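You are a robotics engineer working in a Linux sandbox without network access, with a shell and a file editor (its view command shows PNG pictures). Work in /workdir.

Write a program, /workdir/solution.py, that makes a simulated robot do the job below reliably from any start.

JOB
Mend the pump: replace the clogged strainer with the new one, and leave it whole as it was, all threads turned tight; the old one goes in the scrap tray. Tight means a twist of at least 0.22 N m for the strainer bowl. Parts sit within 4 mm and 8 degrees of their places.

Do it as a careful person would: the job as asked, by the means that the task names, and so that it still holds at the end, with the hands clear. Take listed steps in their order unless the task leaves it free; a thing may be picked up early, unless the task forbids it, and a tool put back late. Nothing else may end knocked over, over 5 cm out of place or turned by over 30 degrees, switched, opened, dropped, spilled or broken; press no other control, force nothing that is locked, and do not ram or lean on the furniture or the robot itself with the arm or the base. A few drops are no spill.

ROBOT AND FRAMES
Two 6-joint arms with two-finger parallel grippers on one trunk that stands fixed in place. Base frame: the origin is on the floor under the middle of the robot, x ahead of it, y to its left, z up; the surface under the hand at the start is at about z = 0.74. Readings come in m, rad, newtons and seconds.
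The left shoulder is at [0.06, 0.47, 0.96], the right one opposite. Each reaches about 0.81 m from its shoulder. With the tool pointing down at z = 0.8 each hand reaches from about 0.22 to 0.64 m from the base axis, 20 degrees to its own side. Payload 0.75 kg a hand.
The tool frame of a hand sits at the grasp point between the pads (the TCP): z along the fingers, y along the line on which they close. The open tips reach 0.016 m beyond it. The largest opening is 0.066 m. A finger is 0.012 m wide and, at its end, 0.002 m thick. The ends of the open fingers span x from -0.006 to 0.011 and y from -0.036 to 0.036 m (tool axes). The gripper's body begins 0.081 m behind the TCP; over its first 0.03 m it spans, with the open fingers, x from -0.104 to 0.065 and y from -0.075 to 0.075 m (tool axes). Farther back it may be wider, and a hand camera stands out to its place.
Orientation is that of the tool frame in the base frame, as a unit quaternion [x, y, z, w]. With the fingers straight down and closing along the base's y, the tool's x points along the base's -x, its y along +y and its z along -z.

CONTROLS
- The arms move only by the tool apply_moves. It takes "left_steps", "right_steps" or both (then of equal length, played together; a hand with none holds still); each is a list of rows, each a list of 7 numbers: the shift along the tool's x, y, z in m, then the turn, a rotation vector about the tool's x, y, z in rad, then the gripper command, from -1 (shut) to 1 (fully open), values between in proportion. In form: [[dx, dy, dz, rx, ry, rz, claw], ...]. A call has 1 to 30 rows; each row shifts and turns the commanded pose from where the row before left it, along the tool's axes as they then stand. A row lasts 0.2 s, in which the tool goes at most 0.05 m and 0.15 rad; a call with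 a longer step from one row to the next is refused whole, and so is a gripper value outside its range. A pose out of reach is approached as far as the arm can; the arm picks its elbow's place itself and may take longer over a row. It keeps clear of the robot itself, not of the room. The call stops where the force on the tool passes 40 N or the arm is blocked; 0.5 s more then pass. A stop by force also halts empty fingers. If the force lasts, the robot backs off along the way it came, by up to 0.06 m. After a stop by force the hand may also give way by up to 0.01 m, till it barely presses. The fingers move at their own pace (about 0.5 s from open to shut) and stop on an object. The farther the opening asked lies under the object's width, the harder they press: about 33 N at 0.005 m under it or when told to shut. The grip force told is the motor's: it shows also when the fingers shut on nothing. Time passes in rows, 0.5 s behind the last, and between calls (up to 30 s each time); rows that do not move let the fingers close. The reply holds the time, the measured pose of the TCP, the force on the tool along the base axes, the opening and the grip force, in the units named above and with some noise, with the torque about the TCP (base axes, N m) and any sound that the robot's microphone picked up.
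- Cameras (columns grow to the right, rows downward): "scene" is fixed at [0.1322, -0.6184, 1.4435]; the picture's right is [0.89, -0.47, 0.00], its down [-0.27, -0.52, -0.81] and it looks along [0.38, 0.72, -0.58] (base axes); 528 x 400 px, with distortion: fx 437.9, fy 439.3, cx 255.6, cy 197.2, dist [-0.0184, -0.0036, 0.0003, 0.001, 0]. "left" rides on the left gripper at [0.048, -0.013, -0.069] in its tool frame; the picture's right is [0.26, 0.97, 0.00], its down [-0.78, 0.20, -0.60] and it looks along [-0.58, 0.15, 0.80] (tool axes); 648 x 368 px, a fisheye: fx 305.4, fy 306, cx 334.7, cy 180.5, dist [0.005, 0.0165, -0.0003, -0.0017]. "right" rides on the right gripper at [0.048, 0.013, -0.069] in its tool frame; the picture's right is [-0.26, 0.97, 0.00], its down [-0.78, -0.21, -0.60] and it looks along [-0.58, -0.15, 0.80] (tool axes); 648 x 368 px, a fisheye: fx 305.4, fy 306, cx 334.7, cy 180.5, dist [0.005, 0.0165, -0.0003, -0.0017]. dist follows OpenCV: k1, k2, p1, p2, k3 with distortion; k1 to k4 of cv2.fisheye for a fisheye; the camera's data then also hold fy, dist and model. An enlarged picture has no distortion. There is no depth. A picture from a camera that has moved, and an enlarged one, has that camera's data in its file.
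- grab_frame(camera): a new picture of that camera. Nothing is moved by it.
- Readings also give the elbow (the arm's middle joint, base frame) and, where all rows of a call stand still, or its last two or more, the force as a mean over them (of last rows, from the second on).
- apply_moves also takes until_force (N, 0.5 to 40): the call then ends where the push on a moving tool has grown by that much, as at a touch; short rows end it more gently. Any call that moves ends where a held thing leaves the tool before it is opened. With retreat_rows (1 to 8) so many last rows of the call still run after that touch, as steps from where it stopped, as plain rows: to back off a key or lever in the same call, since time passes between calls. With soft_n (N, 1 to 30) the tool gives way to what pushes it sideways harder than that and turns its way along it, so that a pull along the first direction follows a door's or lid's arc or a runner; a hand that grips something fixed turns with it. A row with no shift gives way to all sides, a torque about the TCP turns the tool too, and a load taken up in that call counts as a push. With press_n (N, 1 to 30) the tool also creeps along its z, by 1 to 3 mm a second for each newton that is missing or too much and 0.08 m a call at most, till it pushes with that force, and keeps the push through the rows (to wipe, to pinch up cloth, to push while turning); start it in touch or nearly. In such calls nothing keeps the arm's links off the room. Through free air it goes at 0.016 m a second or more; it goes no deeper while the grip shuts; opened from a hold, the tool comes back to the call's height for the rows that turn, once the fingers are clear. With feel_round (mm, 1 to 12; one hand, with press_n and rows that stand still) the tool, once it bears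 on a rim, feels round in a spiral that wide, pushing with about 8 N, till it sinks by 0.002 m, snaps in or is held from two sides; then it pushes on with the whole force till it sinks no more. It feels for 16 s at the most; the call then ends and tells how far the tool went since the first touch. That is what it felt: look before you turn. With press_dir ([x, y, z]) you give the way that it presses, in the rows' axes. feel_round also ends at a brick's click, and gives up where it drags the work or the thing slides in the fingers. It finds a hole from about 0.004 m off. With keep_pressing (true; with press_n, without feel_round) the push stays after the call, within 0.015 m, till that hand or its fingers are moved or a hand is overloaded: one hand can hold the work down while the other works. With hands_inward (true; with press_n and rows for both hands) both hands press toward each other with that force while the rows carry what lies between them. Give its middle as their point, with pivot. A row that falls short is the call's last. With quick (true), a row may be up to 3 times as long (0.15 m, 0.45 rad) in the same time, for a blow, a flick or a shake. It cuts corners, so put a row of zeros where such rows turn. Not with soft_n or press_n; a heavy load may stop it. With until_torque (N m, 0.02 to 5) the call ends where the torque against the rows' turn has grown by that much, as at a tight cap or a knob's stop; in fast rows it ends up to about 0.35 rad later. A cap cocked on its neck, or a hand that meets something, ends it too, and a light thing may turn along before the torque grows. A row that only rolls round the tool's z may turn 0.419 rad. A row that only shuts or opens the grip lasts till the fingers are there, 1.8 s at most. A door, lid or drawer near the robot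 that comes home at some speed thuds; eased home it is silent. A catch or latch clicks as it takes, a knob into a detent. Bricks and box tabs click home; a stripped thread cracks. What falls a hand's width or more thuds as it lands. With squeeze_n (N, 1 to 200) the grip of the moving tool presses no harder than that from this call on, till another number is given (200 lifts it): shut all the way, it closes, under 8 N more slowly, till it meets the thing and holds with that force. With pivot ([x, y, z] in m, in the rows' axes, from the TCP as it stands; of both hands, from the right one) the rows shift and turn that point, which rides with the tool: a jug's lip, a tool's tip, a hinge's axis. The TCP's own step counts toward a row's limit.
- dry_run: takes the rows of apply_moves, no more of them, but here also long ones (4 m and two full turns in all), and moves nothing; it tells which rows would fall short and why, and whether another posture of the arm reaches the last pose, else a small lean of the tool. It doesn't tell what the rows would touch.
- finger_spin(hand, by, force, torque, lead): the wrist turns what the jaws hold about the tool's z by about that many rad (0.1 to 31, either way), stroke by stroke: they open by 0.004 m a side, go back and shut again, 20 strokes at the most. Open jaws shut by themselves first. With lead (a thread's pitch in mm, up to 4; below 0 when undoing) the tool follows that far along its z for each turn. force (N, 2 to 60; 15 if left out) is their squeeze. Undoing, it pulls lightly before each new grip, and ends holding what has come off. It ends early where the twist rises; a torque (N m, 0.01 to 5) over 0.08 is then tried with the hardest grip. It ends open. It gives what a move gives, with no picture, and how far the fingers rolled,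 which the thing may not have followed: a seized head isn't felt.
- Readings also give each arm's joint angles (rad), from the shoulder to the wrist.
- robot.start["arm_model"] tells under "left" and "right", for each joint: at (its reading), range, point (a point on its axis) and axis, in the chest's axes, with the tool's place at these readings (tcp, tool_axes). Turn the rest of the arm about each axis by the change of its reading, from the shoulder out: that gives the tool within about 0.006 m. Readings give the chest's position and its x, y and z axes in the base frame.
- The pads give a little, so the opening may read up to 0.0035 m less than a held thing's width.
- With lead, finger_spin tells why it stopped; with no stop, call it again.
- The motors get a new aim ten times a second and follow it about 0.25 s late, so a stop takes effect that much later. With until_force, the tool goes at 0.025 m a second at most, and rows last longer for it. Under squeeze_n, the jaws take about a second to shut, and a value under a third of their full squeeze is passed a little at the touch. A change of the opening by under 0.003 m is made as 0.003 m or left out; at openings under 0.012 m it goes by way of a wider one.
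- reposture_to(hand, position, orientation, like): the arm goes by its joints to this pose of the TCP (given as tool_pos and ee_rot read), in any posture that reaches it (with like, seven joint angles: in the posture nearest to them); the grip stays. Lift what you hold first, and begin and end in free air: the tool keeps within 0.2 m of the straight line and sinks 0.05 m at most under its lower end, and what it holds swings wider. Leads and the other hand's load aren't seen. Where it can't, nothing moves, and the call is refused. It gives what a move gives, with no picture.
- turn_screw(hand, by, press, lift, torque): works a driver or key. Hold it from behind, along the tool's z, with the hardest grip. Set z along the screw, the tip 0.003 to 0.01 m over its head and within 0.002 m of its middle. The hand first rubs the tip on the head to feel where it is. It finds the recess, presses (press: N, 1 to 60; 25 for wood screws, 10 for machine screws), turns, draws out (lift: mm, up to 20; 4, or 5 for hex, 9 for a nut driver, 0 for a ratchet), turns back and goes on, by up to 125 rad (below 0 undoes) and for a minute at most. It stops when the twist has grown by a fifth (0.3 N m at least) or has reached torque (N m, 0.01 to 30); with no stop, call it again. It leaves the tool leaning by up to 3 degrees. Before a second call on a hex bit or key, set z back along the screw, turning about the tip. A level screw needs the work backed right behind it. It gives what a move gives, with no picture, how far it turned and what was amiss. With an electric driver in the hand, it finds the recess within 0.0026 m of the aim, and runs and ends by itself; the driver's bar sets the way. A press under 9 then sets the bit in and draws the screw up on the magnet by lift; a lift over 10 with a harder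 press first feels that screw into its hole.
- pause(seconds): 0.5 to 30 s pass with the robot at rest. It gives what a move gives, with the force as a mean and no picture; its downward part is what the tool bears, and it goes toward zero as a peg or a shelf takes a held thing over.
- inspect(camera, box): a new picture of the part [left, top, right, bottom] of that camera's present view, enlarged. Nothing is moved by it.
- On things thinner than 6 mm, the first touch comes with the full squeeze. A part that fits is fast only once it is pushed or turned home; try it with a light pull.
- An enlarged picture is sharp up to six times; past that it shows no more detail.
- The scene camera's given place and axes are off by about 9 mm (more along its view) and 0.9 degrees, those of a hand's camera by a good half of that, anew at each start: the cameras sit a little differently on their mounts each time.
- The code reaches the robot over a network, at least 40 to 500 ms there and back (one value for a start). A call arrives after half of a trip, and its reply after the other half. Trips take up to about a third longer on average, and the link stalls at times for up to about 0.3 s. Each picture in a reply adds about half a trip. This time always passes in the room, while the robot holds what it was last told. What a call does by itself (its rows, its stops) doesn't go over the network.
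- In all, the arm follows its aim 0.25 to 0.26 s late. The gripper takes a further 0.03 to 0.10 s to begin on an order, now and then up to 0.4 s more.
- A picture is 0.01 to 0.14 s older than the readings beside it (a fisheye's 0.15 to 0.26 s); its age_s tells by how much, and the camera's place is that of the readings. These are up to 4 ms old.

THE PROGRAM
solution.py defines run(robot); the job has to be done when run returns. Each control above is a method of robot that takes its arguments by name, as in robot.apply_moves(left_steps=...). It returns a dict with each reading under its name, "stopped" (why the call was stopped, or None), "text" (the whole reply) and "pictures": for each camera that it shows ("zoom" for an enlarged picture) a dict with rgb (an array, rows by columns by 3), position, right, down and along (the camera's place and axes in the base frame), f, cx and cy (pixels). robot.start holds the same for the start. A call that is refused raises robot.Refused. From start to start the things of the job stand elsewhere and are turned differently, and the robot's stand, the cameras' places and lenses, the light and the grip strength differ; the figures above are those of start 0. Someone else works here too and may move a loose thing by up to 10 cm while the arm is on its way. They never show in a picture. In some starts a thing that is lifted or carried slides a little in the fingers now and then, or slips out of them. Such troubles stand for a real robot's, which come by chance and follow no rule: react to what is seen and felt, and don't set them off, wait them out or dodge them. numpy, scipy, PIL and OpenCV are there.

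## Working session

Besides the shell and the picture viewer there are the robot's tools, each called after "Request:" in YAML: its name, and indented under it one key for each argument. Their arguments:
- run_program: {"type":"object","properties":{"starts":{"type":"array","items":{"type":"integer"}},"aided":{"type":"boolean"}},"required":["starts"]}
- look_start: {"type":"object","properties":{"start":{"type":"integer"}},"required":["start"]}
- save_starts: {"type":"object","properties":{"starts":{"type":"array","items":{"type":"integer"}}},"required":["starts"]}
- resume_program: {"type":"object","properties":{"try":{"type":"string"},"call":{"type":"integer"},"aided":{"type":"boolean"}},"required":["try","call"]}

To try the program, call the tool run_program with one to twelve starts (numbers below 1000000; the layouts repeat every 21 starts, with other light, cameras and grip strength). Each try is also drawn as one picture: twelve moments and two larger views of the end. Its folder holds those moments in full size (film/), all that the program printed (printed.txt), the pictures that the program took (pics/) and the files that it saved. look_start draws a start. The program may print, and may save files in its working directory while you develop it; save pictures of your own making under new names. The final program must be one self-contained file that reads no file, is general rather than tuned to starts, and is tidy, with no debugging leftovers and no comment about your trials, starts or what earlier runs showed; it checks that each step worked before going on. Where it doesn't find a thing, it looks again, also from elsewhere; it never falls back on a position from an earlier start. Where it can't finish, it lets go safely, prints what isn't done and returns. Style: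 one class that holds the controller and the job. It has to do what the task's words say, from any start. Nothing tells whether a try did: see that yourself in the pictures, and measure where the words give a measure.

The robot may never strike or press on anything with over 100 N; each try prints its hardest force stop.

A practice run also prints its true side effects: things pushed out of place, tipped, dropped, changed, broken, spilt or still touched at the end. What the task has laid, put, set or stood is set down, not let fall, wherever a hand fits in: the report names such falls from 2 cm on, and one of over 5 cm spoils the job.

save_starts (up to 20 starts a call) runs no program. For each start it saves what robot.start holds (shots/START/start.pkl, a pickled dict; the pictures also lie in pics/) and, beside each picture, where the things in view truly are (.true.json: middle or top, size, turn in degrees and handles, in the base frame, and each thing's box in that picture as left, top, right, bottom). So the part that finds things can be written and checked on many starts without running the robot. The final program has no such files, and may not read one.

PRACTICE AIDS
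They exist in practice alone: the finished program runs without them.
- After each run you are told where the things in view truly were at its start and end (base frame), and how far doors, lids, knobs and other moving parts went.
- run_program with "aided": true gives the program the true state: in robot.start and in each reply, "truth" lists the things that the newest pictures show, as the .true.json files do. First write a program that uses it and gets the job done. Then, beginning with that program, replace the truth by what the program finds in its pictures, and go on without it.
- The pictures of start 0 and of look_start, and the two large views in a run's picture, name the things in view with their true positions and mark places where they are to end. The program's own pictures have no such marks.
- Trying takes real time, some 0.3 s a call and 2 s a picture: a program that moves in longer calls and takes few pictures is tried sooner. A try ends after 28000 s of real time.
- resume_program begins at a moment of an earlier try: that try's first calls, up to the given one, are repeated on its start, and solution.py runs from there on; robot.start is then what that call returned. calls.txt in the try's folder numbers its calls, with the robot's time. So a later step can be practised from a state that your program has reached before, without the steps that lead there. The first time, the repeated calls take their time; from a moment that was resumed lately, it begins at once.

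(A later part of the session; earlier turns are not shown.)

```bash
cd /workdir && sed -n 800,1160p job.py
```

```text
        else:
            gaps, ways = gaps[-2:], [(SLANT, False), *product(ACROSS, (False, True) if name == BOWL else (False,))]
        for least, way, hand in product(gaps, ways, sorted(SIDE, key=lambda hand: hand != self.main)):
            if any(self.can_hold(name, pose, Hold(hand, *way), least) for pose in poses):
                yield Hold(hand, *way)

    def free_spot(self, name, holds):
        """A bare place on the bench, well away from other parts, where a part can be reached in all of some holds.

        The part stands there, unless the first hold is across it."""
        part, lies = PARTS[name], holds[0].pitch in ACROSS
        cells, room = GRID[::8, ::8].reshape(-1, 2), self.room(self.bare & ~self.tray)[::8, ::8].ravel()
        away = {other: np.linalg.norm(cells - pose[:2, 3], axis=1) for other, pose in [*self.where.items(), ('pump', self.pump)] if other != name}
        apart = np.min(list(away.values()), axis=0)
        score = np.minimum(room, 0.08) + np.minimum(apart, 0.11) - 0.15 * away['pump'] + np.minimum(away.get(self.shifted.get(name), 0), 0.25)
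        if name not in (OLD, NEW):
            score += 0.1 * SIDE[self.main] * cells[:, 1]
        size = max(part.radius, lies * part.height / 2)
        usable = (room > size + 0.022) & (apart > size + 0.04) & ((cells - self.pump[:2, 3]) @ self.pump[:2, 0] < 0.08)
        for hold in holds:
            usable &= np.linalg.norm(cells - self.shoulder(hold.hand)[:2], axis=1) < REACH + WRIST * abs(np.sin(hold.pitch))
        for least, cell in product(GAPS[int(lies or holds[0].pitch < 0):2], cells[usable][np.argsort(-score[usable])]):
            laid = [lying(name, np.r_[cell, self.table], heading) for heading in np.arange(12 * lies) * np.pi / 6]
            for pose in laid or [frame([*cell, self.table + part.height])]:
                if all(self.can_hold(name, pose, hold, least, spare=0.12) for hold in holds):
                    return pose
        return None

    def tray_spots(self):
        """Poses of the old strainer standing in the tray, from its middle outward."""
        cells, room = GRID[::4, ::4].reshape(-1, 2), self.room(self.tray)[::4, ::4].ravel()
        return [frame([*cells[i], self.table + TRAY_FLOOR + PARTS[OLD].height]) for i in np.argsort(-room)[:max((room > 0.034).sum(), 1)]]

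    def within_reach(self, hand, tool, margin=0.0):
        """A tool pose drawn level toward the shoulder as far as the arm's length demands."""
        away = tool[:3, 3] - WRIST * tool[:3, 2] - self.shoulder(hand)
        excess = np.hypot(*away[:2]) - np.sqrt(max((REACH - margin) ** 2 - away[2] ** 2, 0.01))
        return frame(-max(excess, 0) * unit(away * [1, 1, 0])) @ tool

    def route(self, hand, start, goal):
        """A joint path from a posture to a pose that passes over everything on the bench."""
        here, boxes, width, load = self.forward(hand, start)[0], self.obstacles(), self.width[hand], self.load(hand)
        if load:
            width = 2 * PARTS[self.held.name].radius
        ends = self.clearance(hand, np.array([here, goal]), width, boxes, load)
        best, best_gap = None, -np.inf
        for height in min(here[2, 3], goal[2, 3]) + np.arange(0, 0.33, 0.04):
            for margin in (0.0, 0.07, 0.14):
                vias = [self.within_reach(hand, raised(tool, max(height - tool[2, 3], 0)), margin) for tool in (here, goal)]
                corners = [start] + [self.posture(hand, tool) for tool in (*vias, goal)]
                if max(q[4] for q in corners[1:3]) > 2.15:
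                    continue
                path = [start]
                for a, b in zip(corners, corners[1:]):
                    count = int(abs(b - a) @ [20, 20, 16, 9, 9, 9]) + 1
                    path += list(np.linspace(a, b, count + 1)[1:])
                tools = np.array([self.forward(hand, q)[0] for q in path])
                wanted = np.min([0.035 + 0 * tools[:, 0, 0]] + [end - 0.003 + 0.15 * np.linalg.norm((tools - tool)[:, :2, 3], axis=1)
                                                                for end, tool in zip(ends, (here, goal))], axis=0)
                gaps = self.clearance(hand, tools, width, boxes, load)
                if (gaps >= wanted).all():
                    return path
                if gaps[gaps < wanted].min() > best_gap:
                    best, best_gap = path, gaps[gaps < wanted].min()
        if best_gap < min(0.004, *ends - 0.003):
            raise RuntimeError(f'the {hand} hand finds no clear way')
        return best

    def travel(self, hand, goal):
        """Go to a pose by a clear way, after sending the other arm home."""
        if self.busy not in (None, hand):
            self.go_home(self.busy)
        self.busy = hand
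        self.follow(hand, self.route(hand, self.joints(hand), goal))

    def go_home(self, hand):
        self.travel(hand, downward([0.26, 0.47 * SIDE[hand], self.table + 0.36]))
        self.busy = None

    # ---- finding things

    def nearer(self, point):
        return min(SIDE, key=lambda hand: np.linalg.norm(self.shoulder(hand) - point))

    def veer(self):
        """The turn of the hand from its plainest stance, so that after a setback it sees things from another side."""
        return VEERS[self.setbacks % len(VEERS)] / 2

    def circle(self, hand, point):
        """Bring a hand's camera over a point from one side after another, and yield at each."""
        if not self.held:
            self.width[hand] = MAX_OPENING
        for veer in VEERS:
            for pitch, distance in product(PITCHES, (0.22, 0.28, 0.34)):
                sight = np.linalg.inv(downward(np.zeros(3), 0.0, pitch) @ frame([0.25 * distance, 0, -distance]))
                tool = self.stance(hand, frame(point), sight, least=0.04, veer=veer + self.veer())
                if tool is not None:
                    self.travel(hand, tool)
                    yield
                    break

    def search(self, point, hand=None):
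        """Yield a place and ever more wide pictures of it, first for a point and then for the bench round that."""
        for shift in np.array([(0, 0, 0), (-0.13, 0, 0), (0, 0.2, 0), (0, -0.2, 0), (0.15, 0, 0)]):
            looker, views = hand if hand and not shift.any() else self.nearer(point + shift), []
            for _ in self.circle(looker, point + shift):
                views.append(self.look(looker))
                yield point + shift, views

    def found_standing(self, name, point, views):
        part = PARTS[name]
        heights = [part.height] + [part.height + PEG_BOARD] * (name == NEW)
        top, score = self.best_top(views, name, heights, self.patch(point, 0.14, 0.001))
        if score > 0.56:
            self.where[name] = frame(top)
        return score > 0.56

    def found_on_rod(self, name, views):
        """Whether pictures show a part on the rod: home on it, though the pump may have been moved, or stuck higher up."""
        part, foot = PARTS[name], self.pump[:3, 3]
        lowest = part.top + min(self.rise[name], THREAD_LENGTH) * (name == BOWL)
        home = self.best_top(views, name, [lowest], self.patch(foot, 0.12, 0.001))
        stuck = self.best_top(views, name, np.arange(lowest + 0.008, PARTS[SPRING].top + part.height + 0.005, 0.004), self.patch(foot, 0.04, 0.001))
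        top, score = stuck if stuck[1] > home[1] + 0.03 and np.linalg.norm(stuck[0][:2] - foot[:2]) < 0.009 else home
        if score < 0.56:
            return False
        if np.linalg.norm(top[:2] - foot[:2]) > 0.009:
            self.pump[:2, 3] = top[:2]
        self.rise[name] = round(top[2] - self.table - part.top, 4)
        del self.where[name]
        self.fitted.append(name)
        return True

    def found_lying(self, name, point, views):
        """Whether wide pictures show a part on its side, and enlarged ones bear that out."""
        hand = views[0].hand
        pose, score = self.best_lying(views, name, point, 0.15)
        if score < 0.3:
            return False
        close = [self.look_at(hand, name, pose, 0.03) for _ in self.circle(hand, middle_of(name, pose))]
        pose, score = self.best_lying(close, name, middle_of(name, pose), 0.015)
        found = score > (0.42 if name == SPRING else 0.48)
        if found:
            self.where[name] = pose
        return found

    def locate(self, name, hand=None):
        """Look for a loose part round the place where it was last: it may stand, lie or have dropped onto the rod."""
        last = np.r_[middle_of(name, self.where[name])[:2], self.table + PARTS[name].height]
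        at_rod = name == self.astray and np.linalg.norm(last[:2] - self.pump[:2, 3]) < 0.04
        for point, views in self.search(last, self.main if at_rod else hand):
            if name == self.astray and len(views) < 2:
                continue
            if (at_rod and self.found_on_rod(name, views) or self.found_standing(name, point, views)
                    or len(views) == len(VEERS) and self.found_lying(name, point, views)):
                return
        raise RuntimeError(f'the {name} is not to be seen')

    def locate_tray(self):
        for _, views in self.search(np.r_[GRID[self.tray].mean(0), self.table]):
            if len(views) > 1 and self.map_tray(views):
                return
        raise RuntimeError('the scrap tray is not to be seen')

    def measure(self, hand, name, guess):
        """The exact pose of a part that lies before the fingers."""
        view = self.look_at(hand, name, guess, 0.012)
        if stands(guess):
            pose, edges, colour = self.fit(view, name, guess, [0.012, 0.012, 0.008, 0, 0], [0.01, 0.01, 0.004, 0.002, 0.002])
        else:
            pose, edges, colour = self.fit(view, name, guess, [0.004, 0.008, 0.008, 0.15, 0], [0.004, 0.01, 0.01, 0.1, 0.005 + 0.4 * abs(guess[2, 2])])
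        if edges < 0.4 or stands(guess) and edges + 0.3 * colour < 0.62:
            self.astray = name
            raise RuntimeError(f'the {name} is not where it should be')
        return pose

    def measure_grip(self, least=0.35):
        """Measure how the held part lies in the fingers, since it may have slid; return its pose, or None if too little of its outline shows."""
        held = self.held
        view = self.look_at(held.hand, held.name, self.tool(held.hand) @ held.grip, 0.014)
        guess = view.tool @ frame(held.grip[:3, 3] * [1, 0, 1], held.grip[:3, :3])
        fits = []
        for slide, tilt in [(0, 0), (0.012, 0), (0.024, 0), (0.007, 0.2), (0.007, -0.2)]:
            start = raised(guess, -slide) @ frame(np.zeros(3), turn([0, tilt, 0]))
            fits.append(self.fit(view, held.name, start, [0.005, 0.002, 0.008, 0, 0.09], [0.004, 0.002, 0.005, 0.01, 0.05]))
            if fits[-1][1] > 0.8:
                break
        pose, edges, _ = max(fits, key=lambda fit: fit[1] + 0.1 * (fit is fits[0]))
        if edges < least:
            return None
        held.grip = np.linalg.inv(view.tool) @ pose
        return pose

    def shows(self, view, colour, point, radius):
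        """Whether all that a picture shows of a round patch of the bench has the given colour."""
        grid = self.patch(point, radius, CELL)
        image, valid = self.flatten(view, 0, grid)
        valid &= np.linalg.norm(grid - point[:2], axis=-1) < radius
        return (self.tint(image, colour)[valid] < 0.3).sum() <= 0.1 * valid.sum()

    # ---- handling

    def check_grip(self):
        held = self.held
        if held and self.state[held.hand + '_opening'] < 2 * PARTS[held.name].radius - 0.008:
            middle = middle_of(held.name, self.tool(held.hand) @ held.grip)
            self.where[held.name] = frame([*middle[:2], self.table + PARTS[held.name].height])
            self.astray, self.held = held.name, None
            raise RuntimeError(f'the {held.name} slipped out of the fingers')

    def close_on(self, hand, name, pose):
        part = PARTS[name]
        self.set_width(hand, 0.0, part.squeeze)
        if abs(self.state[hand + '_opening'] - 2 * part.radius + 0.001) > 0.004:
            self.let_go(hand)
            raise RuntimeError(f'the fingers missed the {name}')
        return np.linalg.inv(self.tool(hand)) @ pose

    def let_go(self, hand):
        self.held = None
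        self.set_width(hand, self.gape)

    def hover(self, hand, name, tool):
        """The pose from which a part is measured before it is taken with the pose `tool`."""
        return self.within_reach(hand, tool @ frame(UP * (PARTS[name].pad - PARTS[name].depth - 0.032)), -0.004)

    def reach_for(self, name, pose, hold):
        """Measure a part from close by and put the open fingers round it; return its pose."""
        hand, grip = hold.hand, np.linalg.inv(grip_frame(name, hold))
        self.width[hand] = self.gape = gape(name)
        self.travel(hand, self.hover(hand, name, pose @ grip))
        pose = self.measure(hand, name, pose)
        self.move(hand, pose @ grip @ frame(UP * (PARTS[name].pad - PARTS[name].depth - 0.022)), pose @ grip, step=0.007)
        self.settle(hand, pose @ grip)
        return pose

    def facing(self, name, pose, hold):
        """Of the poses in which a part looks the same, the one that suits the roomiest stance for a hold."""
        tool = self.stance(hold.hand, pose, grip_frame(name, hold), name, veer=self.veer())
        if tool is None:
            raise RuntimeError(f'the {hold.hand} hand has no room for the {name}')
        return tool @ grip_frame(name, hold)

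    def pick(self, name, hold):
        pose = self.where[name] = self.reach_for(name, self.facing(name, self.where[name], hold), hold)
        self.held = SimpleNamespace(name=name, hand=hold.hand, hold=hold, grip=self.close_on(hold.hand, name, pose))
        del self.where[name]
        self.move(hold.hand, raised(self.tool(hold.hand), 0.045), step=0.008)

    def put(self, spot, ground):
        """Set the held part down on a spot, unless that shows another ground than the one expected; tell whether it did."""
        held = self.held
        hand, name = held.hand, held.name
        spot = raised(self.facing(name, spot, held.hold), (self.pump[2, 3] - self.table) * (hand == self.main))
        self.travel(hand, self.within_reach(hand, raised(spot, 0.045) @ np.linalg.inv(held.grip)))
        self.measure_grip()
        if ground and not self.shows(self.look(hand), ground, middle_of(name, spot), PARTS[name].radius + 0.012):
            return False
        tool = spot @ np.linalg.inv(held.grip)
        self.move(hand, raised(tool, 0.012), step=0.008)
        self.lower(hand, raised(tool, -0.002))
        self.where[name] = spot
        self.let_go(hand)
        self.move(hand, self.hover(hand, name, self.tool(hand)), step=0.007)
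        self.where[name] = self.measure(hand, name, spot)
        return True

    def park(self, *holds):
        """Set the held part down on the bench, where it can be taken up again in all of some holds."""
        held = self.held
        for ground in ['bench'] * 4 + [None]:
            spot = self.free_spot(held.name, [held.hold, *holds])
            if spot is None:
                return False
            if self.put(spot, ground):
                return True
            self.bare &= np.linalg.norm(GRID - spot[:2, 3], axis=-1) > 0.03
        return False

    def take(self, name, hold=None):
        """Take a loose part from the bench in the hold asked for, or else in the simplest that reaches it."""
        self.locate(name, (hold or next(self.holds(name, [self.where[name]]), Hold(None))).hand)
        options = list(self.holds(name, [self.where[name]]))
        if not options:
            self.make_room(name)
            options = list(self.holds(name, [self.where[name]], LAST_RESORTS))
        if not options:
            raise RuntimeError(f'neither hand can reach the {name}')
        self.pick(name, hold if hold in options else options[self.setbacks // 3 % len(options)])

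    def make_room(self, name):
        """Break off to move the nearest loose neighbour of a hemmed-in part away, if there is one that has not been moved before."""
        gaps = {other: np.linalg.norm((pose - self.where[name])[:2, 3]) for other, pose in self.where.items()
                if other not in (name, *self.shifted) and not self.in_tray(other)}
        other = min(gaps, key=gaps.get, default=None)
        if other and gaps[other] < 0.18:
            self.shifted[other] = name
            self.todo.insert(0, ('move_away', other))
            raise RuntimeError(f'the {other} is too near the {name}')

    def regrip(self, name, holds):
        """Get a part into one of some holds, by way of the bench if need be."""
        if not self.held:
            self.take(name)
        for _ in range(5):
            now = self.held.hold
            if now in holds:
                return
            steps = [Hold(hand, SLANT) for hand in sorted(SIDE, key=lambda hand: hand != now.hand)] if now.pitch in ACROSS else holds
            hold = next((hold for hold in steps if self.park(hold)), None)
            if not hold and (now.pitch == 0 or not self.park()):
                break
            self.take(name, hold)
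        raise RuntimeError(f'the {name} could not be passed on')

    # ---- work on the rod

    def seat(self, name):
        """The pose of a part on the rod, facing the main arm, as high as it has been turned out or is stuck."""
        top = apply(self.pump, UP * (PARTS[name].top + self.rise[name]))
        return spun(frame(top), self.bearing(self.main, top))

    def note_rod(self, name, pose):
        """Place the pump by a part that was measured on its rod; a part that is not home tells only its own height."""
        miss = (pose - self.seat(name))[:3, 3]
        if name != SPRING:
            trust = 1.0 if name == BOWL or np.hypot(*miss[:2]) > 0.002 else 0.35
            self.pump[:3, 3] += trust * miss * [1, 1, self.rise[name] == 0]
        if self.rise[name] and abs(miss[2]) > 0.003:
            self.rise[name] = max(self.rise[name] + miss[2], 0)

    def headroom(self, name):
        """How far above its seat a part is clear of the rod and of the other parts on it."""
        stack = max([ROD_TOP] + [PARTS[other].top for other in self.fitted if other != name])
        return self.pump[2, 3] + stack + 0.013 + PARTS[name].height - self.seat(name)[2, 3]

    def leaning(self, pose):
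        """The tool pose for the held part, tipped about the part's foot as far as the arm's length demands."""
        held = self.held
        foot = apply(pose, UP * -PARTS[held.name].height)
        axis = unit(np.cross(UP, self.shoulder(held.hand) - foot))
        tools = np.array([frame(foot, turn(axis * lean)) @ frame(-foot) @ pose @ np.linalg.inv(held.grip) for lean in np.arange(0, 0.3, 0.003)])
        return tools[np.argmax(self.stretch(held.hand, tools) < REACH)]

    def lift_off(self, pose):
        """Draw the held part, now at `pose`, straight up and off the rod."""
        name = self.held.name
        rise = self.seat(name)[2, 3] + self.headroom(name) - pose[2, 3]
        self.move(self.main, *[self.leaning(raised(pose, height)) for height in np.linspace(0, rise, 7)[1:]], step=0.006)

    def grip_fitted(self, name):
        """Close the main hand on the topmost part on the rod; return how that lies in the fingers."""
        self.wound = self.veer()
        pose = self.reach_for(name, spun(self.seat(name), self.wound), Hold(self.main))
        self.note_rod(name, pose)
        return self.close_on(self.main, name, pose)

    def pull_off(self, name):
        grip = self.grip_fitted(name)
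        if name == BOWL:
            grip = self.unscrew()
```

```bash
cd /workdir && sed -n 1160,1400p job.py; cat dv.py; cat dev_all.py; cat dev_r.py; cat t23.py; cat t37.py
```

```text
            grip = self.unscrew()
        self.held = SimpleNamespace(name=name, hand=self.main, hold=Hold(self.main), grip=grip)
        self.fitted.remove(name)
        self.rise[name] = THREAD_LENGTH * (name == BOWL)
        self.lift_off(self.tool(self.main) @ grip)

    def on_cap(self, angle, lift=0.0):
        """The tool pose that holds the bowl on its thread, with the wrist wound by an angle."""
        grip = self.held.grip if self.held else grip_frame(BOWL)
        return spun(raised(self.seat(BOWL), lift), angle) @ np.linalg.inv(grip)

    def turn_bowl(self, angle, lift):
        """Turn the gripped bowl, after a fresh grip where the wrist is at its end; return the twist against the turn."""
        hand = self.main
        if abs(self.wound + angle) > STROKE / 2 + 0.001:
            self.let_go(hand)
            winding = np.linspace(self.wound, -np.sign(angle) * STROKE / 2, 4)
            self.move(hand, *map(self.on_cap, winding))
            self.close_on(hand, BOWL, self.seat(BOWL))
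            self.wound = winding[-1]
        self.wound += angle
        self.rise[BOWL] = np.clip(self.rise[BOWL] + angle * THREAD_LEAD, 0, THREAD_LENGTH)
        self.move(hand, self.on_cap(self.wound, lift))
        if self.state[hand + '_opening'] < 2 * PARTS[BOWL].radius - 0.004:
            raise RuntimeError('the fingers are working off the bowl')
        return -np.sign(angle) * self.state[hand + '_wrist_torque'][2]

    def unscrew(self):
        """Turn the gripped bowl out under a light pull until it follows the hand; return how it lies in the fingers."""
        hand, twist = self.main, 0.0
        for _ in range(60):
            if self.rise[BOWL] >= THREAD_LENGTH or (self.rise[BOWL] > 0.0013 and twist > ENOUGH):
                self.move(hand, self.on_cap(self.wound, 0.009), step=0.002)
                if self.tool(hand)[2, 3] > self.on_cap(self.wound, 0.006)[2, 3]:
                    return grip_frame(BOWL)
                self.move(hand, self.on_cap(self.wound))
                self.rise[BOWL] -= STROKE / 4 * THREAD_LEAD
            twist = self.turn_bowl(STROKE / 8, 0.002 * (self.rise[BOWL] > THREAD_LENGTH - 0.002))
        raise RuntimeError('the bowl does not come free')

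    def screw_down(self):
        """Turn the gripped bowl in, ever more gently, until it is tight or the fingers slide; return the highest twist."""
        twist = peak = turned = snug = 0.0
        while peak < TIGHT and snug < 0.7 and turned < 1.6 * THREAD_LENGTH / THREAD_LEAD:
            step = 0.03 if twist > SNUG else 0.2 if self.rise[BOWL] < 0.001 else STROKE / 8
            snug = snug + step if twist > SNUG else 0.0
            twist = self.turn_bowl(-step, -0.001)
            peak, turned = max(peak, twist), turned + step
        return peak

    def steer_down(self, seat, start):
        """Lower the held part from a height to its seat, steering its foot along the axis; ease it up again if it catches."""
        hand, foot, trim = self.main, UP * -PARTS[self.held.name].height, np.zeros(3)
        for height in [start + 0.003, *np.linspace(start, -0.002, int(start / 0.011) + 2)]:
            if self.lower(hand, frame(trim) @ self.leaning(raised(seat, height))) > 0.0055:
                self.move(hand, raised(self.tool(hand), 0.006), step=0.003)
                return
            miss = apply(self.tool(hand) @ self.held.grip - seat, foot)
            trim[:2] = np.clip(trim[:2] - 0.4 * miss[:2], -0.004, 0.004)

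    def slide_on(self, name):
        """Put the held part on the rod; if it keeps catching, try a little beside the first aim, and then with a fresh grip."""
        hand, seat, start = self.main, self.seat(name), self.headroom(name) - 0.005
        self.travel(hand, self.leaning(raised(seat, start + 0.015)))
        if self.measure_grip() is None:
            raise RuntimeError(f'the {name} cannot be made out in the fingers')
        for attempt in 3 * self.setbacks + np.arange(3):
            aside = 0.0015 * (attempt > 1) * np.exp(2.4j * attempt)
            self.steer_down(frame([aside.real, aside.imag, 0]) @ seat, start)
            self.measure_grip(least=0.75)
            miss = (self.tool(hand) @ self.held.grip - seat)[:3, 3]
            if np.hypot(*miss[:2]) < 0.004 and miss[2] < 0.005:
                return
            start = max(miss[2], 0) + 0.003
            if -self.held.grip[2, 2] < np.cos(MAX_SKEW):
                break
        self.lift_off(raised(seat, miss[2]))
        self.park()
        raise RuntimeError(f'the {name} did not go home on the rod')

    def check_seat(self, name):
        """Let go of a part on the rod and see from above how far it stands over its seat."""
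        hand, seat = self.main, spun(self.seat(name), self.wound)
        self.let_go(hand)
        self.move(hand, self.hover(hand, name, self.tool(hand)), step=0.007)
        miss = (self.measure(hand, name, seat) - seat)[:3, 3]
        if np.hypot(*miss[:2]) > 0.005:
            raise RuntimeError(f'the {name} does not sit right')
        return miss[2]

    # ---- the job

    def calibrate_arm(self, hand):
        if not self.views:
            for either in SIDE:
                self.anchor(either)
            self.go_home('right')
        views = self.survey(hand)
        self.calibrate(hand, views)
        self.views += views

    def find_things(self, place):
        """Find the pump, the bare bench, the tray and the new strainer; after a setback, with pictures from elsewhere."""
        if self.setbacks:
            for hand, side in SIDE.items():
                for yaw in np.arange(-1.2, 0.7, 0.45) + 0.15 * self.setbacks:
                    tool = downward([0.42, side * (0.36 - 0.08 * (self.setbacks % 3)), self.table + 0.36], side * yaw, 0.15)
                    self.travel(hand, self.within_reach(hand, tool))
                    self.views.append(self.look(hand))
        image = self.top_view(self.views)
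        pump, score = self.best_pump(self.views, image)
        if score < 0.15:
            raise RuntimeError(f'the pump is not to be seen on the {place}')
        self.pump, self.main = pump, self.nearer(pump[:3, 3])
        self.map_bare(image)
        top, score = self.best_top(self.views, NEW, [PARTS[NEW].height, PARTS[NEW].height + PEG_BOARD])
        if score < 0.4 or not self.map_tray(self.views):
            raise RuntimeError(f'the new strainer or the scrap tray is not to be seen on the {place}')
        self.where[NEW], self.views = frame(top), []

    def set_aside(self, name):
        if name in self.fitted:
            self.pull_off(name)
        if self.held and not self.park():
            raise RuntimeError(f'there is no room for the {name} on the bench')

    def move_away(self, name):
        if not self.held:
            self.take(name)
        self.set_aside(name)

    def in_tray(self, name):
        return name in self.where and self.on_map(self.room(self.tray), middle_of(name, self.where[name])) > 0.008

    def scrap(self, name):
        if name in self.fitted:
            self.pull_off(name)
        if self.in_tray(name):
            return
        spots = self.tray_spots()
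        self.regrip(name, list(islice(self.holds(name, spots), 4)))
        spot = next(spot for least in GAPS for spot in spots if self.can_hold(name, spot, self.held.hold, least))
        if not self.put(spot, 'red'):
            self.park()
            self.locate_tray()
            raise RuntimeError('the scrap tray has been moved')

    def refit(self, name):
        if name in self.fitted:
            self.pull_off(name)
        self.regrip(name, [Hold(self.main)])
        self.rise[name], self.wound = THREAD_LENGTH * (name == BOWL), 0.0
        self.slide_on(name)
        self.fitted.append(name)
        if name == BOWL:
            for _ in range(3):
                self.turn_bowl(-STROKE / 8, -0.002)
        if abs(self.check_seat(name)) > 0.005:
            raise RuntimeError(f'the {name} does not sit right')

    def tighten(self, name):
        if name not in self.fitted:
            self.refit(name)
        self.grip_fitted(name)
        twist = self.screw_down()
        height = self.rise[name] + self.check_seat(name)
        if height > 0.004:
            self.rise[name] = min(height, THREAD_LENGTH)
            self.pull_off(name)
            raise RuntimeError(f'the {name} has not run down its thread')
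        if twist < ENOUGH:
            raise RuntimeError(f'the {name} is not tight')
        print(f'The {name} is tight with {twist:.2f} N m and stands {height * 1000:.1f} mm over its seat.')

    def check_scrap(self, name):
        """See that the scrapped part is still in the tray, and put it back if not."""
        if not self.held:
            self.locate_tray()
            self.locate(name)
        self.scrap(name)

    def back_off(self):
        """Bring the working hand into free air."""
        hand = self.busy
        if self.held and self.held.name not in self.fitted:
            pose = self.tool(hand) @ self.held.grip
            if np.linalg.norm(pose[:2, 3] - self.pump[:2, 3]) < 0.02:
                self.lift_off(pose)
            else:
                self.move(hand, self.within_reach(hand, raised(self.tool(hand), 0.03)))
        elif hand:
            self.let_go(hand)
            if self.tool(hand)[2, 3] < self.table + 0.22:
                self.move(hand, self.within_reach(hand, self.tool(hand) @ frame(UP * -0.04)), step=0.01)

    def recover(self):
        """After a setback: back off, give up a grip that keeps failing, and find a part that has gone astray."""
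        self.back_off()
        if self.held and self.setbacks % 3 == 0:
            self.park()
        name = self.astray
        if name:
            if name in self.fitted:
                self.fitted.remove(name)
                self.where[name] = self.seat(name)
            self.locate(name)
            self.astray = None

    def leave(self):
        """Set down what is still held and take the hands clear, as far as each can be done."""
        if self.todo:
            with suppress(Exception):
                self.back_off()
            with suppress(Exception):
                if self.held:
                    self.park()
        with suppress(Exception):
            if self.busy:
                self.go_home(self.busy)

    def run(self):
        while self.todo and self.setbacks <= RETRIES:
            step, subject = self.todo[0]
            try:
                if self.setbacks:
                    self.recover()
                getattr(self, step)(subject)
                self.todo, self.setbacks = self.todo[1:], 0
            except Exception as trouble:
                self.setbacks += 1
                print(f'Setback: {trouble}.')
        self.leave()
        left = ', '.join(f'{step.replace("_", " ")} ({subject})' for step, subject in self.todo)
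        print(f'Not done: {left}.' if left else 'The pump is mended and the old strainer is in the scrap tray.')


def run(robot):
    PumpRepair(robot).run()
import sys,pickle,copy,time,traceback
sys.path.insert(0,'/workdir')
import job
from job import *
np.set_printoptions(precision=2,suppress=True,linewidth=200)
TRUE={BOWL:'strainer bowl',DISC:'sealing disc',OLD:'clogged strainer',NEW:'new strainer',SPRING:'spring'}
class Spy:
    def __init__(s,robot,start=None):
        s.r=robot;s.start=start or robot.start;s.n=0;s.truth={};s.Refused=robot.Refused;s.t=0
    def __getattr__(s,k):
        def f(**a):
            s.n+=1
            r=getattr(s.r,k)(**a);s.t=r.get('time_s',s.t)
            for t in r.get('truth',[]): s.truth[t['name']]=t
            txt=[l for l in r['text'].split('\n') if any(w in l.lower() for w in('sound','heard','stopp','left the','leaves','slip','short'))]
            if r.get('stopped') or txt: print(f'  !! call {s.n} t={s.t} {k}',' | '.join(txt)[:200] or r['stopped'][:200])
            return r
        return f
KEYS=['offsets','command','mount','camera','width','table','table_tint','bare','pump','tray','main','where','fitted','held','busy']
class D(PumpRepair):
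    verbose=True
    def __init__(c,robot,resume=None):
        now=robot.start;c.log=[];c.nf=0
        start=pickle.load(open(f'/workdir/runs/{resume}/start.pkl','rb')) if resume else now
        pickle.dump(dict(start),open('start.pkl','wb'))
        PumpRepair.__init__(c,Spy(robot,start))
        if resume:
            c.state.update(now)
            log=pickle.load(open(f'/workdir/runs/{resume}/log.pkl','rb'))
            e=min(reversed(log),key=lambda e:abs(e[0]-now['time_s']));print('resume',e[0],now['time_s'],e[2])
            c.robot.n=e[1]
            for k,v in pickle.loads(e[3]).items(): setattr(c,k,v)
            if not isinstance(c.rise,dict): c.rise={n:c.rise*(n==BOWL) for n in PARTS}
            c.log=[x for x in log if x[0]<=e[0]]
            if not isinstance(c.shifted,dict): c.shifted={}
            if c.held and not hasattr(c.held,'hold'): c.held.hold=Hold(c.held.hand,c.held.pitch)
    def mark(c,tag):
        c.log.append((c.state['time_s'],c.robot.n,tag,pickle.dumps({k:v for k,v in vars(c).items() if k not in('robot','state','log','nf','views')})))
        pickle.dump(c.log,open('log.pkl','wb'))
        print(f'[{c.robot.n}] t={c.state["time_s"]:.0f} {tag}')
    def fit(c,view,name,pose,reach,spread):
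        r=PumpRepair.fit(c,view,name,pose,reach,spread);f=r[0]
        l=np.linalg.inv(view.tool)@f;d=np.linalg.inv(pose)@f
        t=c.robot.truth.get(TRUE[name]);ts=''
        if t: ts=f" true{((f[:3,3]-np.r_[t['centre'][:2],t['foot_top_z'][1]])*1e3).round(1)} tilt {t['tilt']}"
        print(f'    fit#{c.nf} {name} q={r[1]:.2f} c={r[2]:.2f} d={(d[:3,3]*1e3).round(1)} {np.degrees(d[:2,2]).round(1)}{ts}')
        im=view.rgb.copy()
        for p in c.trace(view,name,f)[1]:
            if np.abs(p).max()<5000: cv2.circle(im,tuple(np.round(p*16).astype(int)),28,(0,255,0),-1,cv2.LINE_AA,4)
        cv2.imwrite(f'fit{c.nf:02d}.jpg',cv2.resize(im[...,::-1],(324,324),interpolation=cv2.INTER_AREA))
        pickle.dump((c.pack(view),name,pose,reach,spread,r,t),open(f'fit{c.nf:02d}.pkl','wb'));c.nf+=1
        return r
    def pack(c,view):
        v=copy.copy(view);v.cache={};v.rgb=cv2.imencode('.jpg',view.rgb,[1,96,cv2.IMWRITE_JPEG_SAMPLING_FACTOR,cv2.IMWRITE_JPEG_SAMPLING_FACTOR_444])[1];return v
    def best_top(c,views,name,heights,grid=GRID):
        r=PumpRepair.best_top(c,views,name,heights,grid);print(f'    top {name} {r[0]*1e3} {r[1]:.2f} n={len(views)}')
        if len(views)<10: pickle.dump(([c.pack(v) for v in views],name,heights,grid[0,0],r,dict(c.robot.truth)),open(f'top{c.robot.n}.pkl','wb'))
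        return r
    def best_lying(c,views,name,point,reach):
        r=PumpRepair.best_lying(c,views,name,point,reach);t=c.robot.truth.get(TRUE[name])
        if r[0] is not None: print(f'    lying {name} {r[1]:.2f} {middle_of(name,r[0])*1e3} head {np.degrees(np.arctan2(r[0][1,2],r[0][0,2])):.0f}',t and (t['centre'],t['yaw'],t['tilt']))
        pickle.dump(([c.pack(v) for v in views],name,point,reach,r,dict(c.robot.truth),{k:v for k,v in vars(c).items() if k not in('robot','state','log','views')}),open(f'lie{c.robot.n}.pkl','wb'))
        return r
    def best_pump(c,views,image):
        r=PumpRepair.best_pump(c,views,image);print(f'    pump {r[0][:3,3]*1e3} {np.degrees(np.arctan2(r[0][1,0],r[0][0,0])):.0f} {r[1]:.2f}');return r
    def top_view(c,views):
        pickle.dump((dict(c.robot.start),[c.pack(v) for v in views],c.offsets,c.camera,c.mount,c.robot.truth),open('survey.pkl','wb'))
        return PumpRepair.top_view(c,views)
    def calibrate(c,hand,views):
        PumpRepair.calibrate(c,hand,views);print('  cal',hand,np.degrees(c.offsets[hand]),c.camera[hand][:3,3]*1e3,c.mount[hand][:3,3]*1e3)
    def st(c,tag,hand=None):
        h=hand or c.main;s=c.state
        print(f'    {tag} t={s["time_s"]:.1f} at {c.tool(h)[:3,3]*1e3} q6={c.joints(h)[5]:.3f} F={s[h+"_contact_force"]} T={s[h+"_wrist_torque"]} op={s[h+"_opening"]} {s[h+"_grasp_force"]}')
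    def move(c,hand,*goals,**k):
        r=PumpRepair.move(c,hand,*goals,**k)
        e=(c.tool(hand)[:3,3]-goals[-1][:3,3])*1e3
        if np.abs(e[:2]).max()>3 or abs(e[2])>5: print(f'      move err {e} F={c.state[hand+"_contact_force"]}')
        return r
    def lower(c,hand,goal):
        r=PumpRepair.lower(c,hand,goal)
        if r>0.004: print(f'      lag {r*1e3:.1f}')
        return r
    def steer_down(c,seat,start):
        c.feet=[];foot=UP*-PARTS[c.held.name].height;low=c.lower
        def lower(hand,goal):
            r=low(hand,goal);m=apply(c.tool(hand)@c.held.grip-seat,foot)*1e3;c.feet.append(f'{m[0]:.1f},{m[1]:.1f}');return r
        c.__dict__['lower']=lower
        try: PumpRepair.steer_down(c,seat,start)
        finally: del c.__dict__['lower'];print('    feet',' '.join(c.feet))
    def turn_bowl(c,angle,lift):
        r=PumpRepair.turn_bowl(c,angle,lift);c.tw=getattr(c,'tw',[])+[f'{r:.2f}/{(c.tool(c.main)-c.on_cap(c.wound))[2,3]*1e3:.0f}'];return r
    def flush(c):
        print('    tw',' '.join(getattr(c,'tw',[])));c.tw=[]
    def unscrew(c):
        try: return PumpRepair.unscrew(c)
        finally: c.flush()
    def screw_down(c):
        try: return PumpRepair.screw_down(c)
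        finally: c.flush()
def wrap(n):
    f=getattr(D,n)
    def g(c,*a,**k):
        c.mark(n+' '+' '.join(str(x) if not isinstance(x,np.ndarray) else str((x[:3,3] if x.ndim==2 else x).round(3).tolist()) for x in a if not isinstance(x,list)))
        return f(c,*a,**k)
    setattr(D,n,g)
for n in ['move_away','set_aside','scrap','refit','pick','put','slide_on','tighten','locate','locate_tray','recover','check_scrap']:
    if hasattr(D,n): wrap(n)
def guard(n):
    f=getattr(D,n)
    def g(c,*a):
        try: return f(c,*a)
        except RuntimeError: raise
        except Exception: print('BUG');traceback.print_exc(file=sys.stdout);raise
    setattr(D,n,g)
for n in ['move_away','calibrate_arm','find_things','set_aside','scrap','refit','tighten','recover','check_scrap','go_home']: guard(n)
def logged(c,todo=None):
    import contextlib
    with open('log.txt','w') as out, contextlib.redirect_stdout(out):
        if todo: c.todo=todo
        c.run()
    print(''.join(l[:150] for l in open('log.txt') if l.startswith(('  !!','Setb','The','Not','BUG')) or 'Error' in l)[-1000:])
def rest(step,name):
    t=[('set_aside', BOWL), ('set_aside', SPRING), ('set_aside', DISC), ('scrap', OLD),('refit', NEW), ('refit', DISC), ('refit', SPRING), ('refit', BOWL), ('tighten', BOWL), ('check_scrap', OLD)]
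    return t[t.index((step,name)):]
def scene(c,p,r=0.1,names=('strainer bowl','paint feed pump')):
    s=c.robot.start['pictures']['scene'];l=np.c_[s['right'],s['down'],s['along']].T@(np.array(p)-s['position'])
    u=l[:2]/l[2]*s['f']+[s['cx'],s['cy']];k=r/l[2]*s['f']
    c.robot.inspect(camera='scene',box=[int(x) for x in(max(0,u[0]-k),max(0,u[1]-k),u[0]+k,u[1]+k)])
    print('      ',[(n,t['centre'],t['yaw'],t['tilt']) for n in names for t in [c.robot.truth[n]]])
import sys,io,contextlib
sys.path.insert(0,'/workdir')
from dv import *
def run(robot):
    out=open('log.txt','w')
    with contextlib.redirect_stdout(out):
        c=D(robot)
        try: c.run()
        except Exception: traceback.print_exc(file=sys.stdout)
        print('END',c.todo)
    out.close()
    print(''.join(l[:170] for l in open('log.txt') if l.startswith(('  !!','Setb','The bowl','END','Run','Not','BUG')) or 'Error' in l)[-900:])
import sys
sys.path.insert(0,'/workdir')
from dv import *
def run(robot):
    d,step,name,n=open('/workdir/which').read().strip().split(',')
    c=D(robot,d)
    logged(c,rest(step,name)[:int(n)])
from dv import *
def state(d,i=-1):
    class R: pass
    r=R();r.start=pickle.load(open(f'runs/{d}/start.pkl','rb'));c=PumpRepair(r)
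    vars(c).update(pickle.loads(pickle.load(open(f'runs/{d}/log.pkl','rb'))[i][3]));return c
if __name__=='__main__':
  c=state('034_start5');p=c.where[DISC];print(p[:3,3],c.pump[:3,3])
  for pitch in PITCHES:
    tools=np.array(alike(DISC,p))@np.linalg.inv(c.grip_frame(DISC,pitch));sw=np.array([tools,raised(tools,0.045),tools@frame(UP*-0.045)])
    bx=c.obstacles(DISC);g=np.array([c.clearance('left',sw,MAX_OPENING,[b]).min(0) for b in bx]);i=g.min(0).argmax()
    print(round(pitch,2),i,(g[:,i]*1e3).round())
from t23 import *
ims=[]
for d in sys.argv[1:]:
    c=state(d)
    st,views,*_=pickle.load(open(f'runs/{d}/survey.pkl','rb'))
    for v in views: v.rgb=cv2.imdecode(v.rgb,1)
    im=c.top_view(views).copy() if 0 else PumpRepair.top_view(c,views).copy()
    ov=im.copy();ov[~c.bare]=ov[~c.bare]//3;ov[c.tray]=(255,0,0)
    for n,p in c.where.items():
        u=((p[:2,3]-GRID[0,0])/CELL).astype(int);cv2.circle(ov,(int(u[1]),int(u[0])),int(PARTS[n].radius/CELL),(0,255,0),1)
    ims.append(np.hstack([im[::-1,::-1],ov[::-1,::-1]])[...,::-1])
cv2.imwrite('pics/a.png',np.vstack(ims))
```

```bash
cd /workdir && cut -c1-190 runs/055_start49/log.txt | head -70; python3 t37.py 055_start49
```

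```text
  cal left [-0.46  0.07 -0.34  1.1  -1.51  1.79] [ 46.5  -12.28 -70.29] [ 48.28 -13.43 -69.39]
  cal right [ 1.6   0.09  0.22 -3.7  -0.54 -1.04] [ 55.81  13.15 -72.83] [ 47.64  11.82 -69.38]
    pump [374. 154. 740.] 45 0.42
    top new strainer [292.  96. 810.] 0.70 n=24
[88] t=231 set_aside bowl
    fit#0 bowl q=0.93 c=0.97 d=[0.1 1.7 0.5] [0. 0.] true[ 7.2 -0.9  0.5] tilt 0
      move err [ 0.46 -3.12 -1.74] F=[4.4, -6.7, -2.5]
    tw 0.04/1 0.05/1 0.05/1 0.10/1 -0.01/-1 0.04/-0 0.04/-1 0.09/0 0.08/0 0.14/-0 0.04/-0 0.10/-0 0.06/0 0.06/0 0.07/1 0.09/1 -0.00/1 0.02/1 0.10/0 0.07/1 0.08/-2 0.07/-2 0.09/-2 0.06/-2 0.0
[145] t=422 put [0.432, 0.056, 0.869] bench
    fit#1 bowl q=0.96 c=0.95 d=[-1.7  0.5  0.6] [-0.4  0.1] true[ 8.1 -0.5  0.9] tilt 0
    fit#2 bowl q=0.86 c=0.97 d=[-0.9  0.6  0.1] [-0. -0.] true[ 7.5 -0.   0.6] tilt 0
[157] t=444 set_aside spring
    fit#3 spring q=0.83 c=0.41 d=[-0.9 -0.6  1.2] [0. 0.] true[ 6.2 -0.7  1.7] tilt 0
[164] t=462 put [0.336, -0.008, 0.764] bench
    fit#4 spring q=0.69 c=0.46 d=[-1.  -0.8 -1.4] [-1.9  0. ] true[ 6.9 -1.2  0.7] tilt 0
    fit#5 spring q=0.73 c=0.37 d=[1.7 0.  7.1] [-1.1 -0. ] true[ 7.8 -4.  -2.8] tilt 0
    fit#6 spring q=0.74 c=0.23 d=[5.4 1.7 7.5] [-1.1 -0. ] true[  9.5  -7.7 -14.4] tilt 0
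    fit#7 spring q=0.46 c=0.40 d=[-3.   0.3  6.1] [-2.6 -0. ] true[ 8.  -0.5  1.7] tilt 0
    fit#8 spring q=0.87 c=0.41 d=[-1.6  0.2  2.3] [-0.1 -0. ] true[ 7.9 -0.2 -2.9] tilt 0
[170] t=475 put [0.512, 0.12, 0.764] bench
    fit#9 spring q=0.73 c=0.03 d=[1.4 0.8 3.2] [ 0.9 -0. ] true[ 8.4  0.3 -1.6] tilt 11
    fit#10 spring q=0.88 c=0.39 d=[4.9 1.8 7. ] [ 1.2 -0. ] true[11.9  1.2 -9.8] tilt 11
      move err [-2.35  3.37 -2.58] F=[-9.1, 7.1, -2.8]
    fit#11 spring q=0.50 c=0.50 d=[-8.   0.9 -0.2] [-0. -0.] true[ 8.  -0.1  0.4] tilt 0
[182] t=499 set_aside sealing disc
    fit#12 sealing disc q=0.99 c=0.96 d=[ 0.2 -0.2 -0.6] [-0. -0.] true[ 7.3 -1.2 -0. ] tilt 0
Setback: there is no room for the sealing disc on the bench.
[189] t=522 recover 
[190] t=525 set_aside sealing disc
Setback: there is no room for the sealing disc on the bench.
[190] t=525 recover 
[191] t=527 set_aside sealing disc
Setback: there is no room for the sealing disc on the bench.
[191] t=527 recover 
[192] t=530 set_aside sealing disc
Setback: there is no room for the sealing disc on the bench.
[192] t=530 recover 
[193] t=533 set_aside sealing disc
Setback: there is no room for the sealing disc on the bench.
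[193] t=533 recover 
[194] t=536 set_aside sealing disc
Setback: there is no room for the sealing disc on the bench.
[194] t=536 recover 
[195] t=539 set_aside sealing disc
Setback: there is no room for the sealing disc on the bench.
[195] t=539 recover 
[196] t=542 set_aside sealing disc
Setback: there is no room for the sealing disc on the bench.
[196] t=542 recover 
[197] t=545 set_aside sealing disc
Setback: there is no room for the sealing disc on the bench.
Not done: set aside (sealing disc), scrap (old strainer), refit (new strainer), refit (sealing disc), refit (spring), refit (bowl), tighten (bowl), check scrap (old strainer).
END [('set_aside', 'sealing disc'), ('scrap', 'old strainer'), ('refit', 'new strainer'), ('refit', 'sealing disc'), ('refit', 'spring'), ('refit', 'bowl'), ('tighten', 'bowl'), ('check_scra
```

View /workdir/pics/a.png

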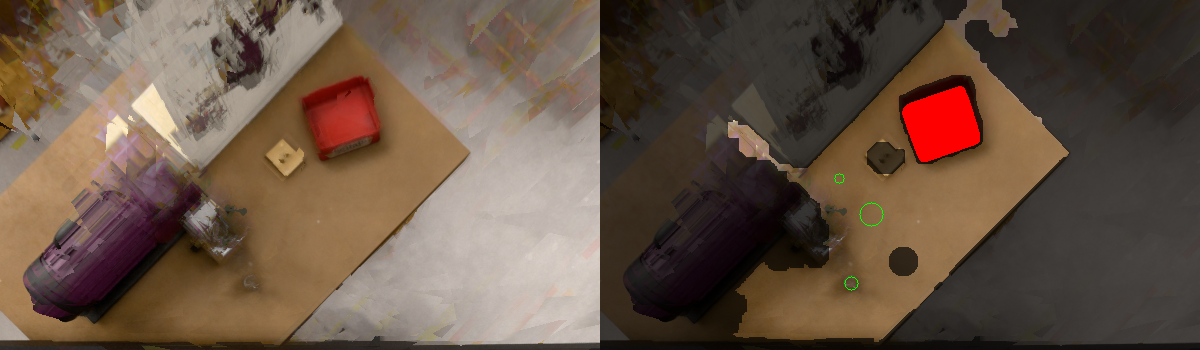

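```bash
cd /workdir && sed -n 163,172p runs/055_start49/calls.txt | cut -c1-160; ls runs/055_start49/pics | sed -n 25,45p; grep -n "start49\|spring" runs/055_start49/printed.txt | head; ls runs/055_start49 | head -60
```

```text
163 459.6 s apply_moves
164 462.1 s apply_moves
165 468.9 s apply_moves
166 472.0 s apply_moves
167 473.2 s pause
168 473.4 s inspect
169 475.2 s pause
170 475.4 s inspect
171 482.7 s apply_moves
172 486.6 s apply_moves
053_zoom.json
053_zoom.png
057_zoom.json
057_zoom.png
061_zoom.json
061_zoom.png
070_zoom.json
070_zoom.png
073_zoom.json
073_zoom.png
077_zoom.json
077_zoom.png
082_zoom.json
082_zoom.png
086_zoom.json
086_zoom.png
089_zoom.json
089_zoom.png
094_zoom.json
094_zoom.png
099_zoom.json
10:Not done: set aside (sealing disc), scrap (old strainer), refit (new strainer), refit (sealing disc), refit (spring), refit (bowl), tighten (bowl), check scrap (old straiEND [('set_aside', 'sealing disc'), ('scrap', 'old strainer'), ('refit', 'new strainer'), ('refit', 'sealing disc'), ('refit', 'spring'), ('refit', 'bowl'), ('tighten', '
calls.txt
film
film.png
fit00.jpg
fit00.pkl
fit01.jpg
fit01.pkl
fit02.jpg
fit02.pkl
fit03.jpg
fit03.pkl
fit04.jpg
fit04.pkl
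fit05.jpg
fit05.pkl
fit06.jpg
fit06.pkl
fit07.jpg
fit07.pkl
fit08.jpg
fit08.pkl
fit09.jpg
fit09.pkl
fit10.jpg
fit10.pkl
fit11.jpg
fit11.pkl
fit12.jpg
fit12.pkl
log.pkl
log.txt
pics
printed.txt
solution.py
start.pkl
survey.pkl
```

```bash
cd /workdir && ls runs/055_start49/pics | grep png | tail -12; cat mont.py; R=runs/055_start49; python3 mont.py 4 1 $R/fit04.jpg $R/fit05.jpg $R/fit06.jpg $R/fit08.jpg $R/fit09.jpg $R/fit10.jpg $R/fit11.jpg $R/fit03.jpg
```

```text
114_zoom.png
122_zoom.png
186_zoom.png
188_zoom.png
194_zoom.png
199_zoom.png
206_zoom.png
208_zoom.png
213_zoom.png
215_zoom.png
221_zoom.png
226_zoom.png
import sys,glob
from PIL import Image, ImageDraw
def mont(files,out='/workdir/pics/a.png',cols=3,scale=1.0):
    ims=[Image.open(f).convert('RGB') for f in files]
    if scale!=1: ims=[i.resize((int(i.width*scale),int(i.height*scale)),Image.LANCZOS) for i in ims]
    w=max(i.width for i in ims);h=max(i.height for i in ims)
    cols=min(cols,len(ims))
    W=Image.new('RGB',(w*cols,h*((len(ims)+cols-1)//cols)))
    for k,i in enumerate(ims):
        ImageDraw.Draw(i).text((3,3),files[k].split('/')[-1],fill=(0,255,0))
        W.paste(i,(w*(k%cols),h*(k//cols)))
    W.save(out)
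if __name__=='__main__':
    cols=int(sys.argv[1]); scale=float(sys.argv[2]); mont(sys.argv[3:],cols=cols,scale=scale)
```

View /workdir/pics/a.png

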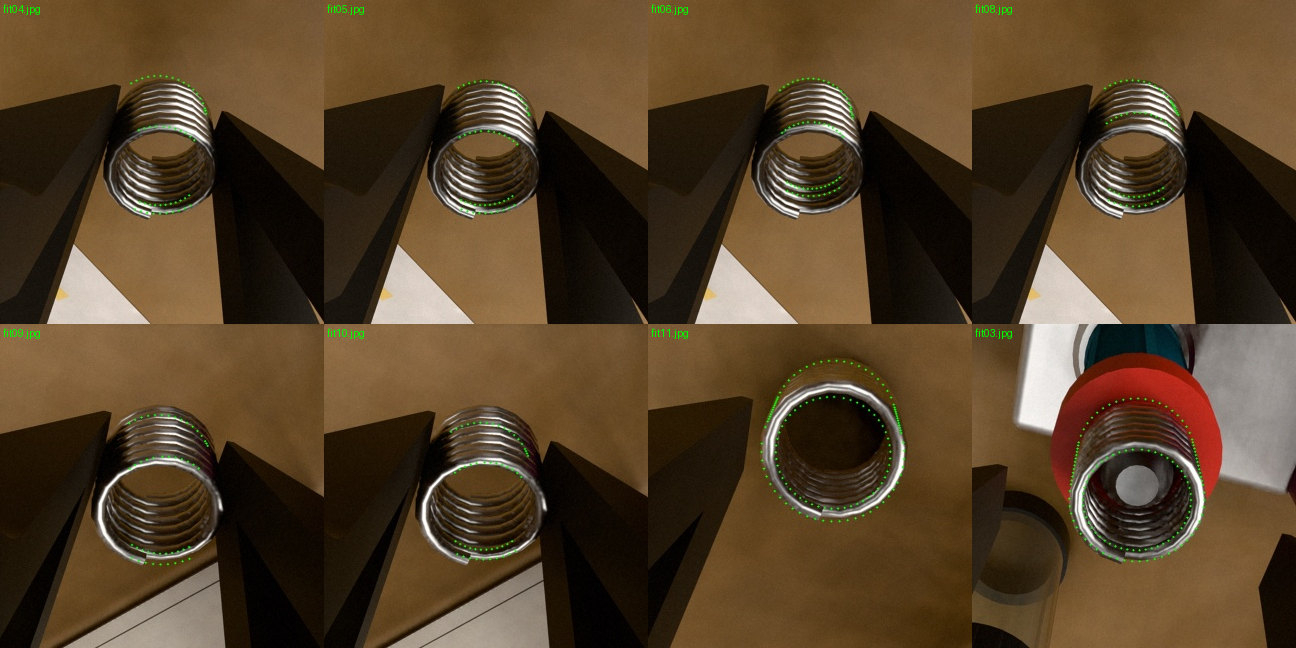

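```bash
cd /workdir && R=runs/055_start49; python3 mont.py 2 1 $R/pics/208_zoom.png $R/pics/215_zoom.png; cat t26.py; cat t11.py | head -30
```

```text
import pickle,glob,sys,numpy as np
sys.path.insert(0,'/workdir')
from job import *
np.set_printoptions(precision=1,suppress=True,linewidth=200)
for f in sys.argv[1:]:
    v,name,pose,reach,spread,r,t=pickle.load(open(f,'rb'))
    print(f[-20:],name,r[0][:3,3]*1e3,np.degrees(r[0][:2,2]),t and (t['centre'],t['foot_top_z'],t['tilt']))
import sys,glob,pickle
from dv import *
def loadfit(f):
    v,name,pose,reach,spread,r,t=pickle.load(open(f,'rb'));v.rgb=cv2.imdecode(v.rgb,1);v.cache={};return v,name,pose,reach,spread,r,t
c=PumpRepair.__new__(PumpRepair)
if __name__=='__main__':
  fits=[(f,loadfit(f)) for f in sorted(glob.glob('runs/027_start*/fit*.pkl'))]
  def err(p,t): return (p[:3,3]-np.r_[t['centre'][:2],t['foot_top_z'][1]])*1e3
  ref=[(f.split('/')[1],x[5][0][:3,3],err(x[5][0],x[6]),x[0].hand) for f,x in fits if x[1] in(DISC,OLD,NEW) and x[5][1]>0.6]
  def rel(f,v,p,t):
    R=[r for r in ref if r[0]==f.split('/')[1] and r[3]==v.hand];w=np.array([np.exp(-np.linalg.norm(r[1]-p[:3,3])/0.03) for r in R]);return err(p,t)-w@np.array([r[2] for r in R])/w.sum()
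  for rims in ([(0.001,0.0252,'far'),(0.022,0.0255,'near'),(0.129,0.026,'near')],[(0.001,0.0256,'far'),(0.022,0.0259,'near'),(0.129,0.026,'near')],[(0.001,0.0256,'far'),(0.023,0.0259,'near'),(0.129,0.0255,'near')],[(0.001,0.0257,'far'),(0.022,0.026,'near'),(0.129,0.025,'near')]):
    PARTS[BOWL].rims=rims;PARTS[BOWL].walls[0]=(0.002,0.022,rims[1][1]);PARTS[BOWL].walls[1]=(0.113,0.129,rims[2][1]);o={0:[],1:[]}
    for f,(v,name,pose,reach,spread,r,t) in fits:
        if name==BOWL:
            p,q,_=c.fit(v,name,pose,reach,spread);e=rel(f,v,p,t);e[:3]=v.tool[:3,:3].T@e;o[int(reach[4]>0)].append([*e,q])
    print(rims);[print('  ',k,np.mean(x,0),np.std(x,0)) for k,x in o.items()]
  o={0:[],1:[]}
  for f,(v,name,pose,reach,spread,r,t) in fits:
    if name==SPRING:
        e=rel(f,v,r[0],t);e[:3]=v.tool[:3,:3].T@e;o[int(reach[4]>0)].append([*e,r[1]])
  [print('spring',k,np.mean(x,0),np.std(x,0),np.abs(x).max(0)) for k,x in o.items()]
```

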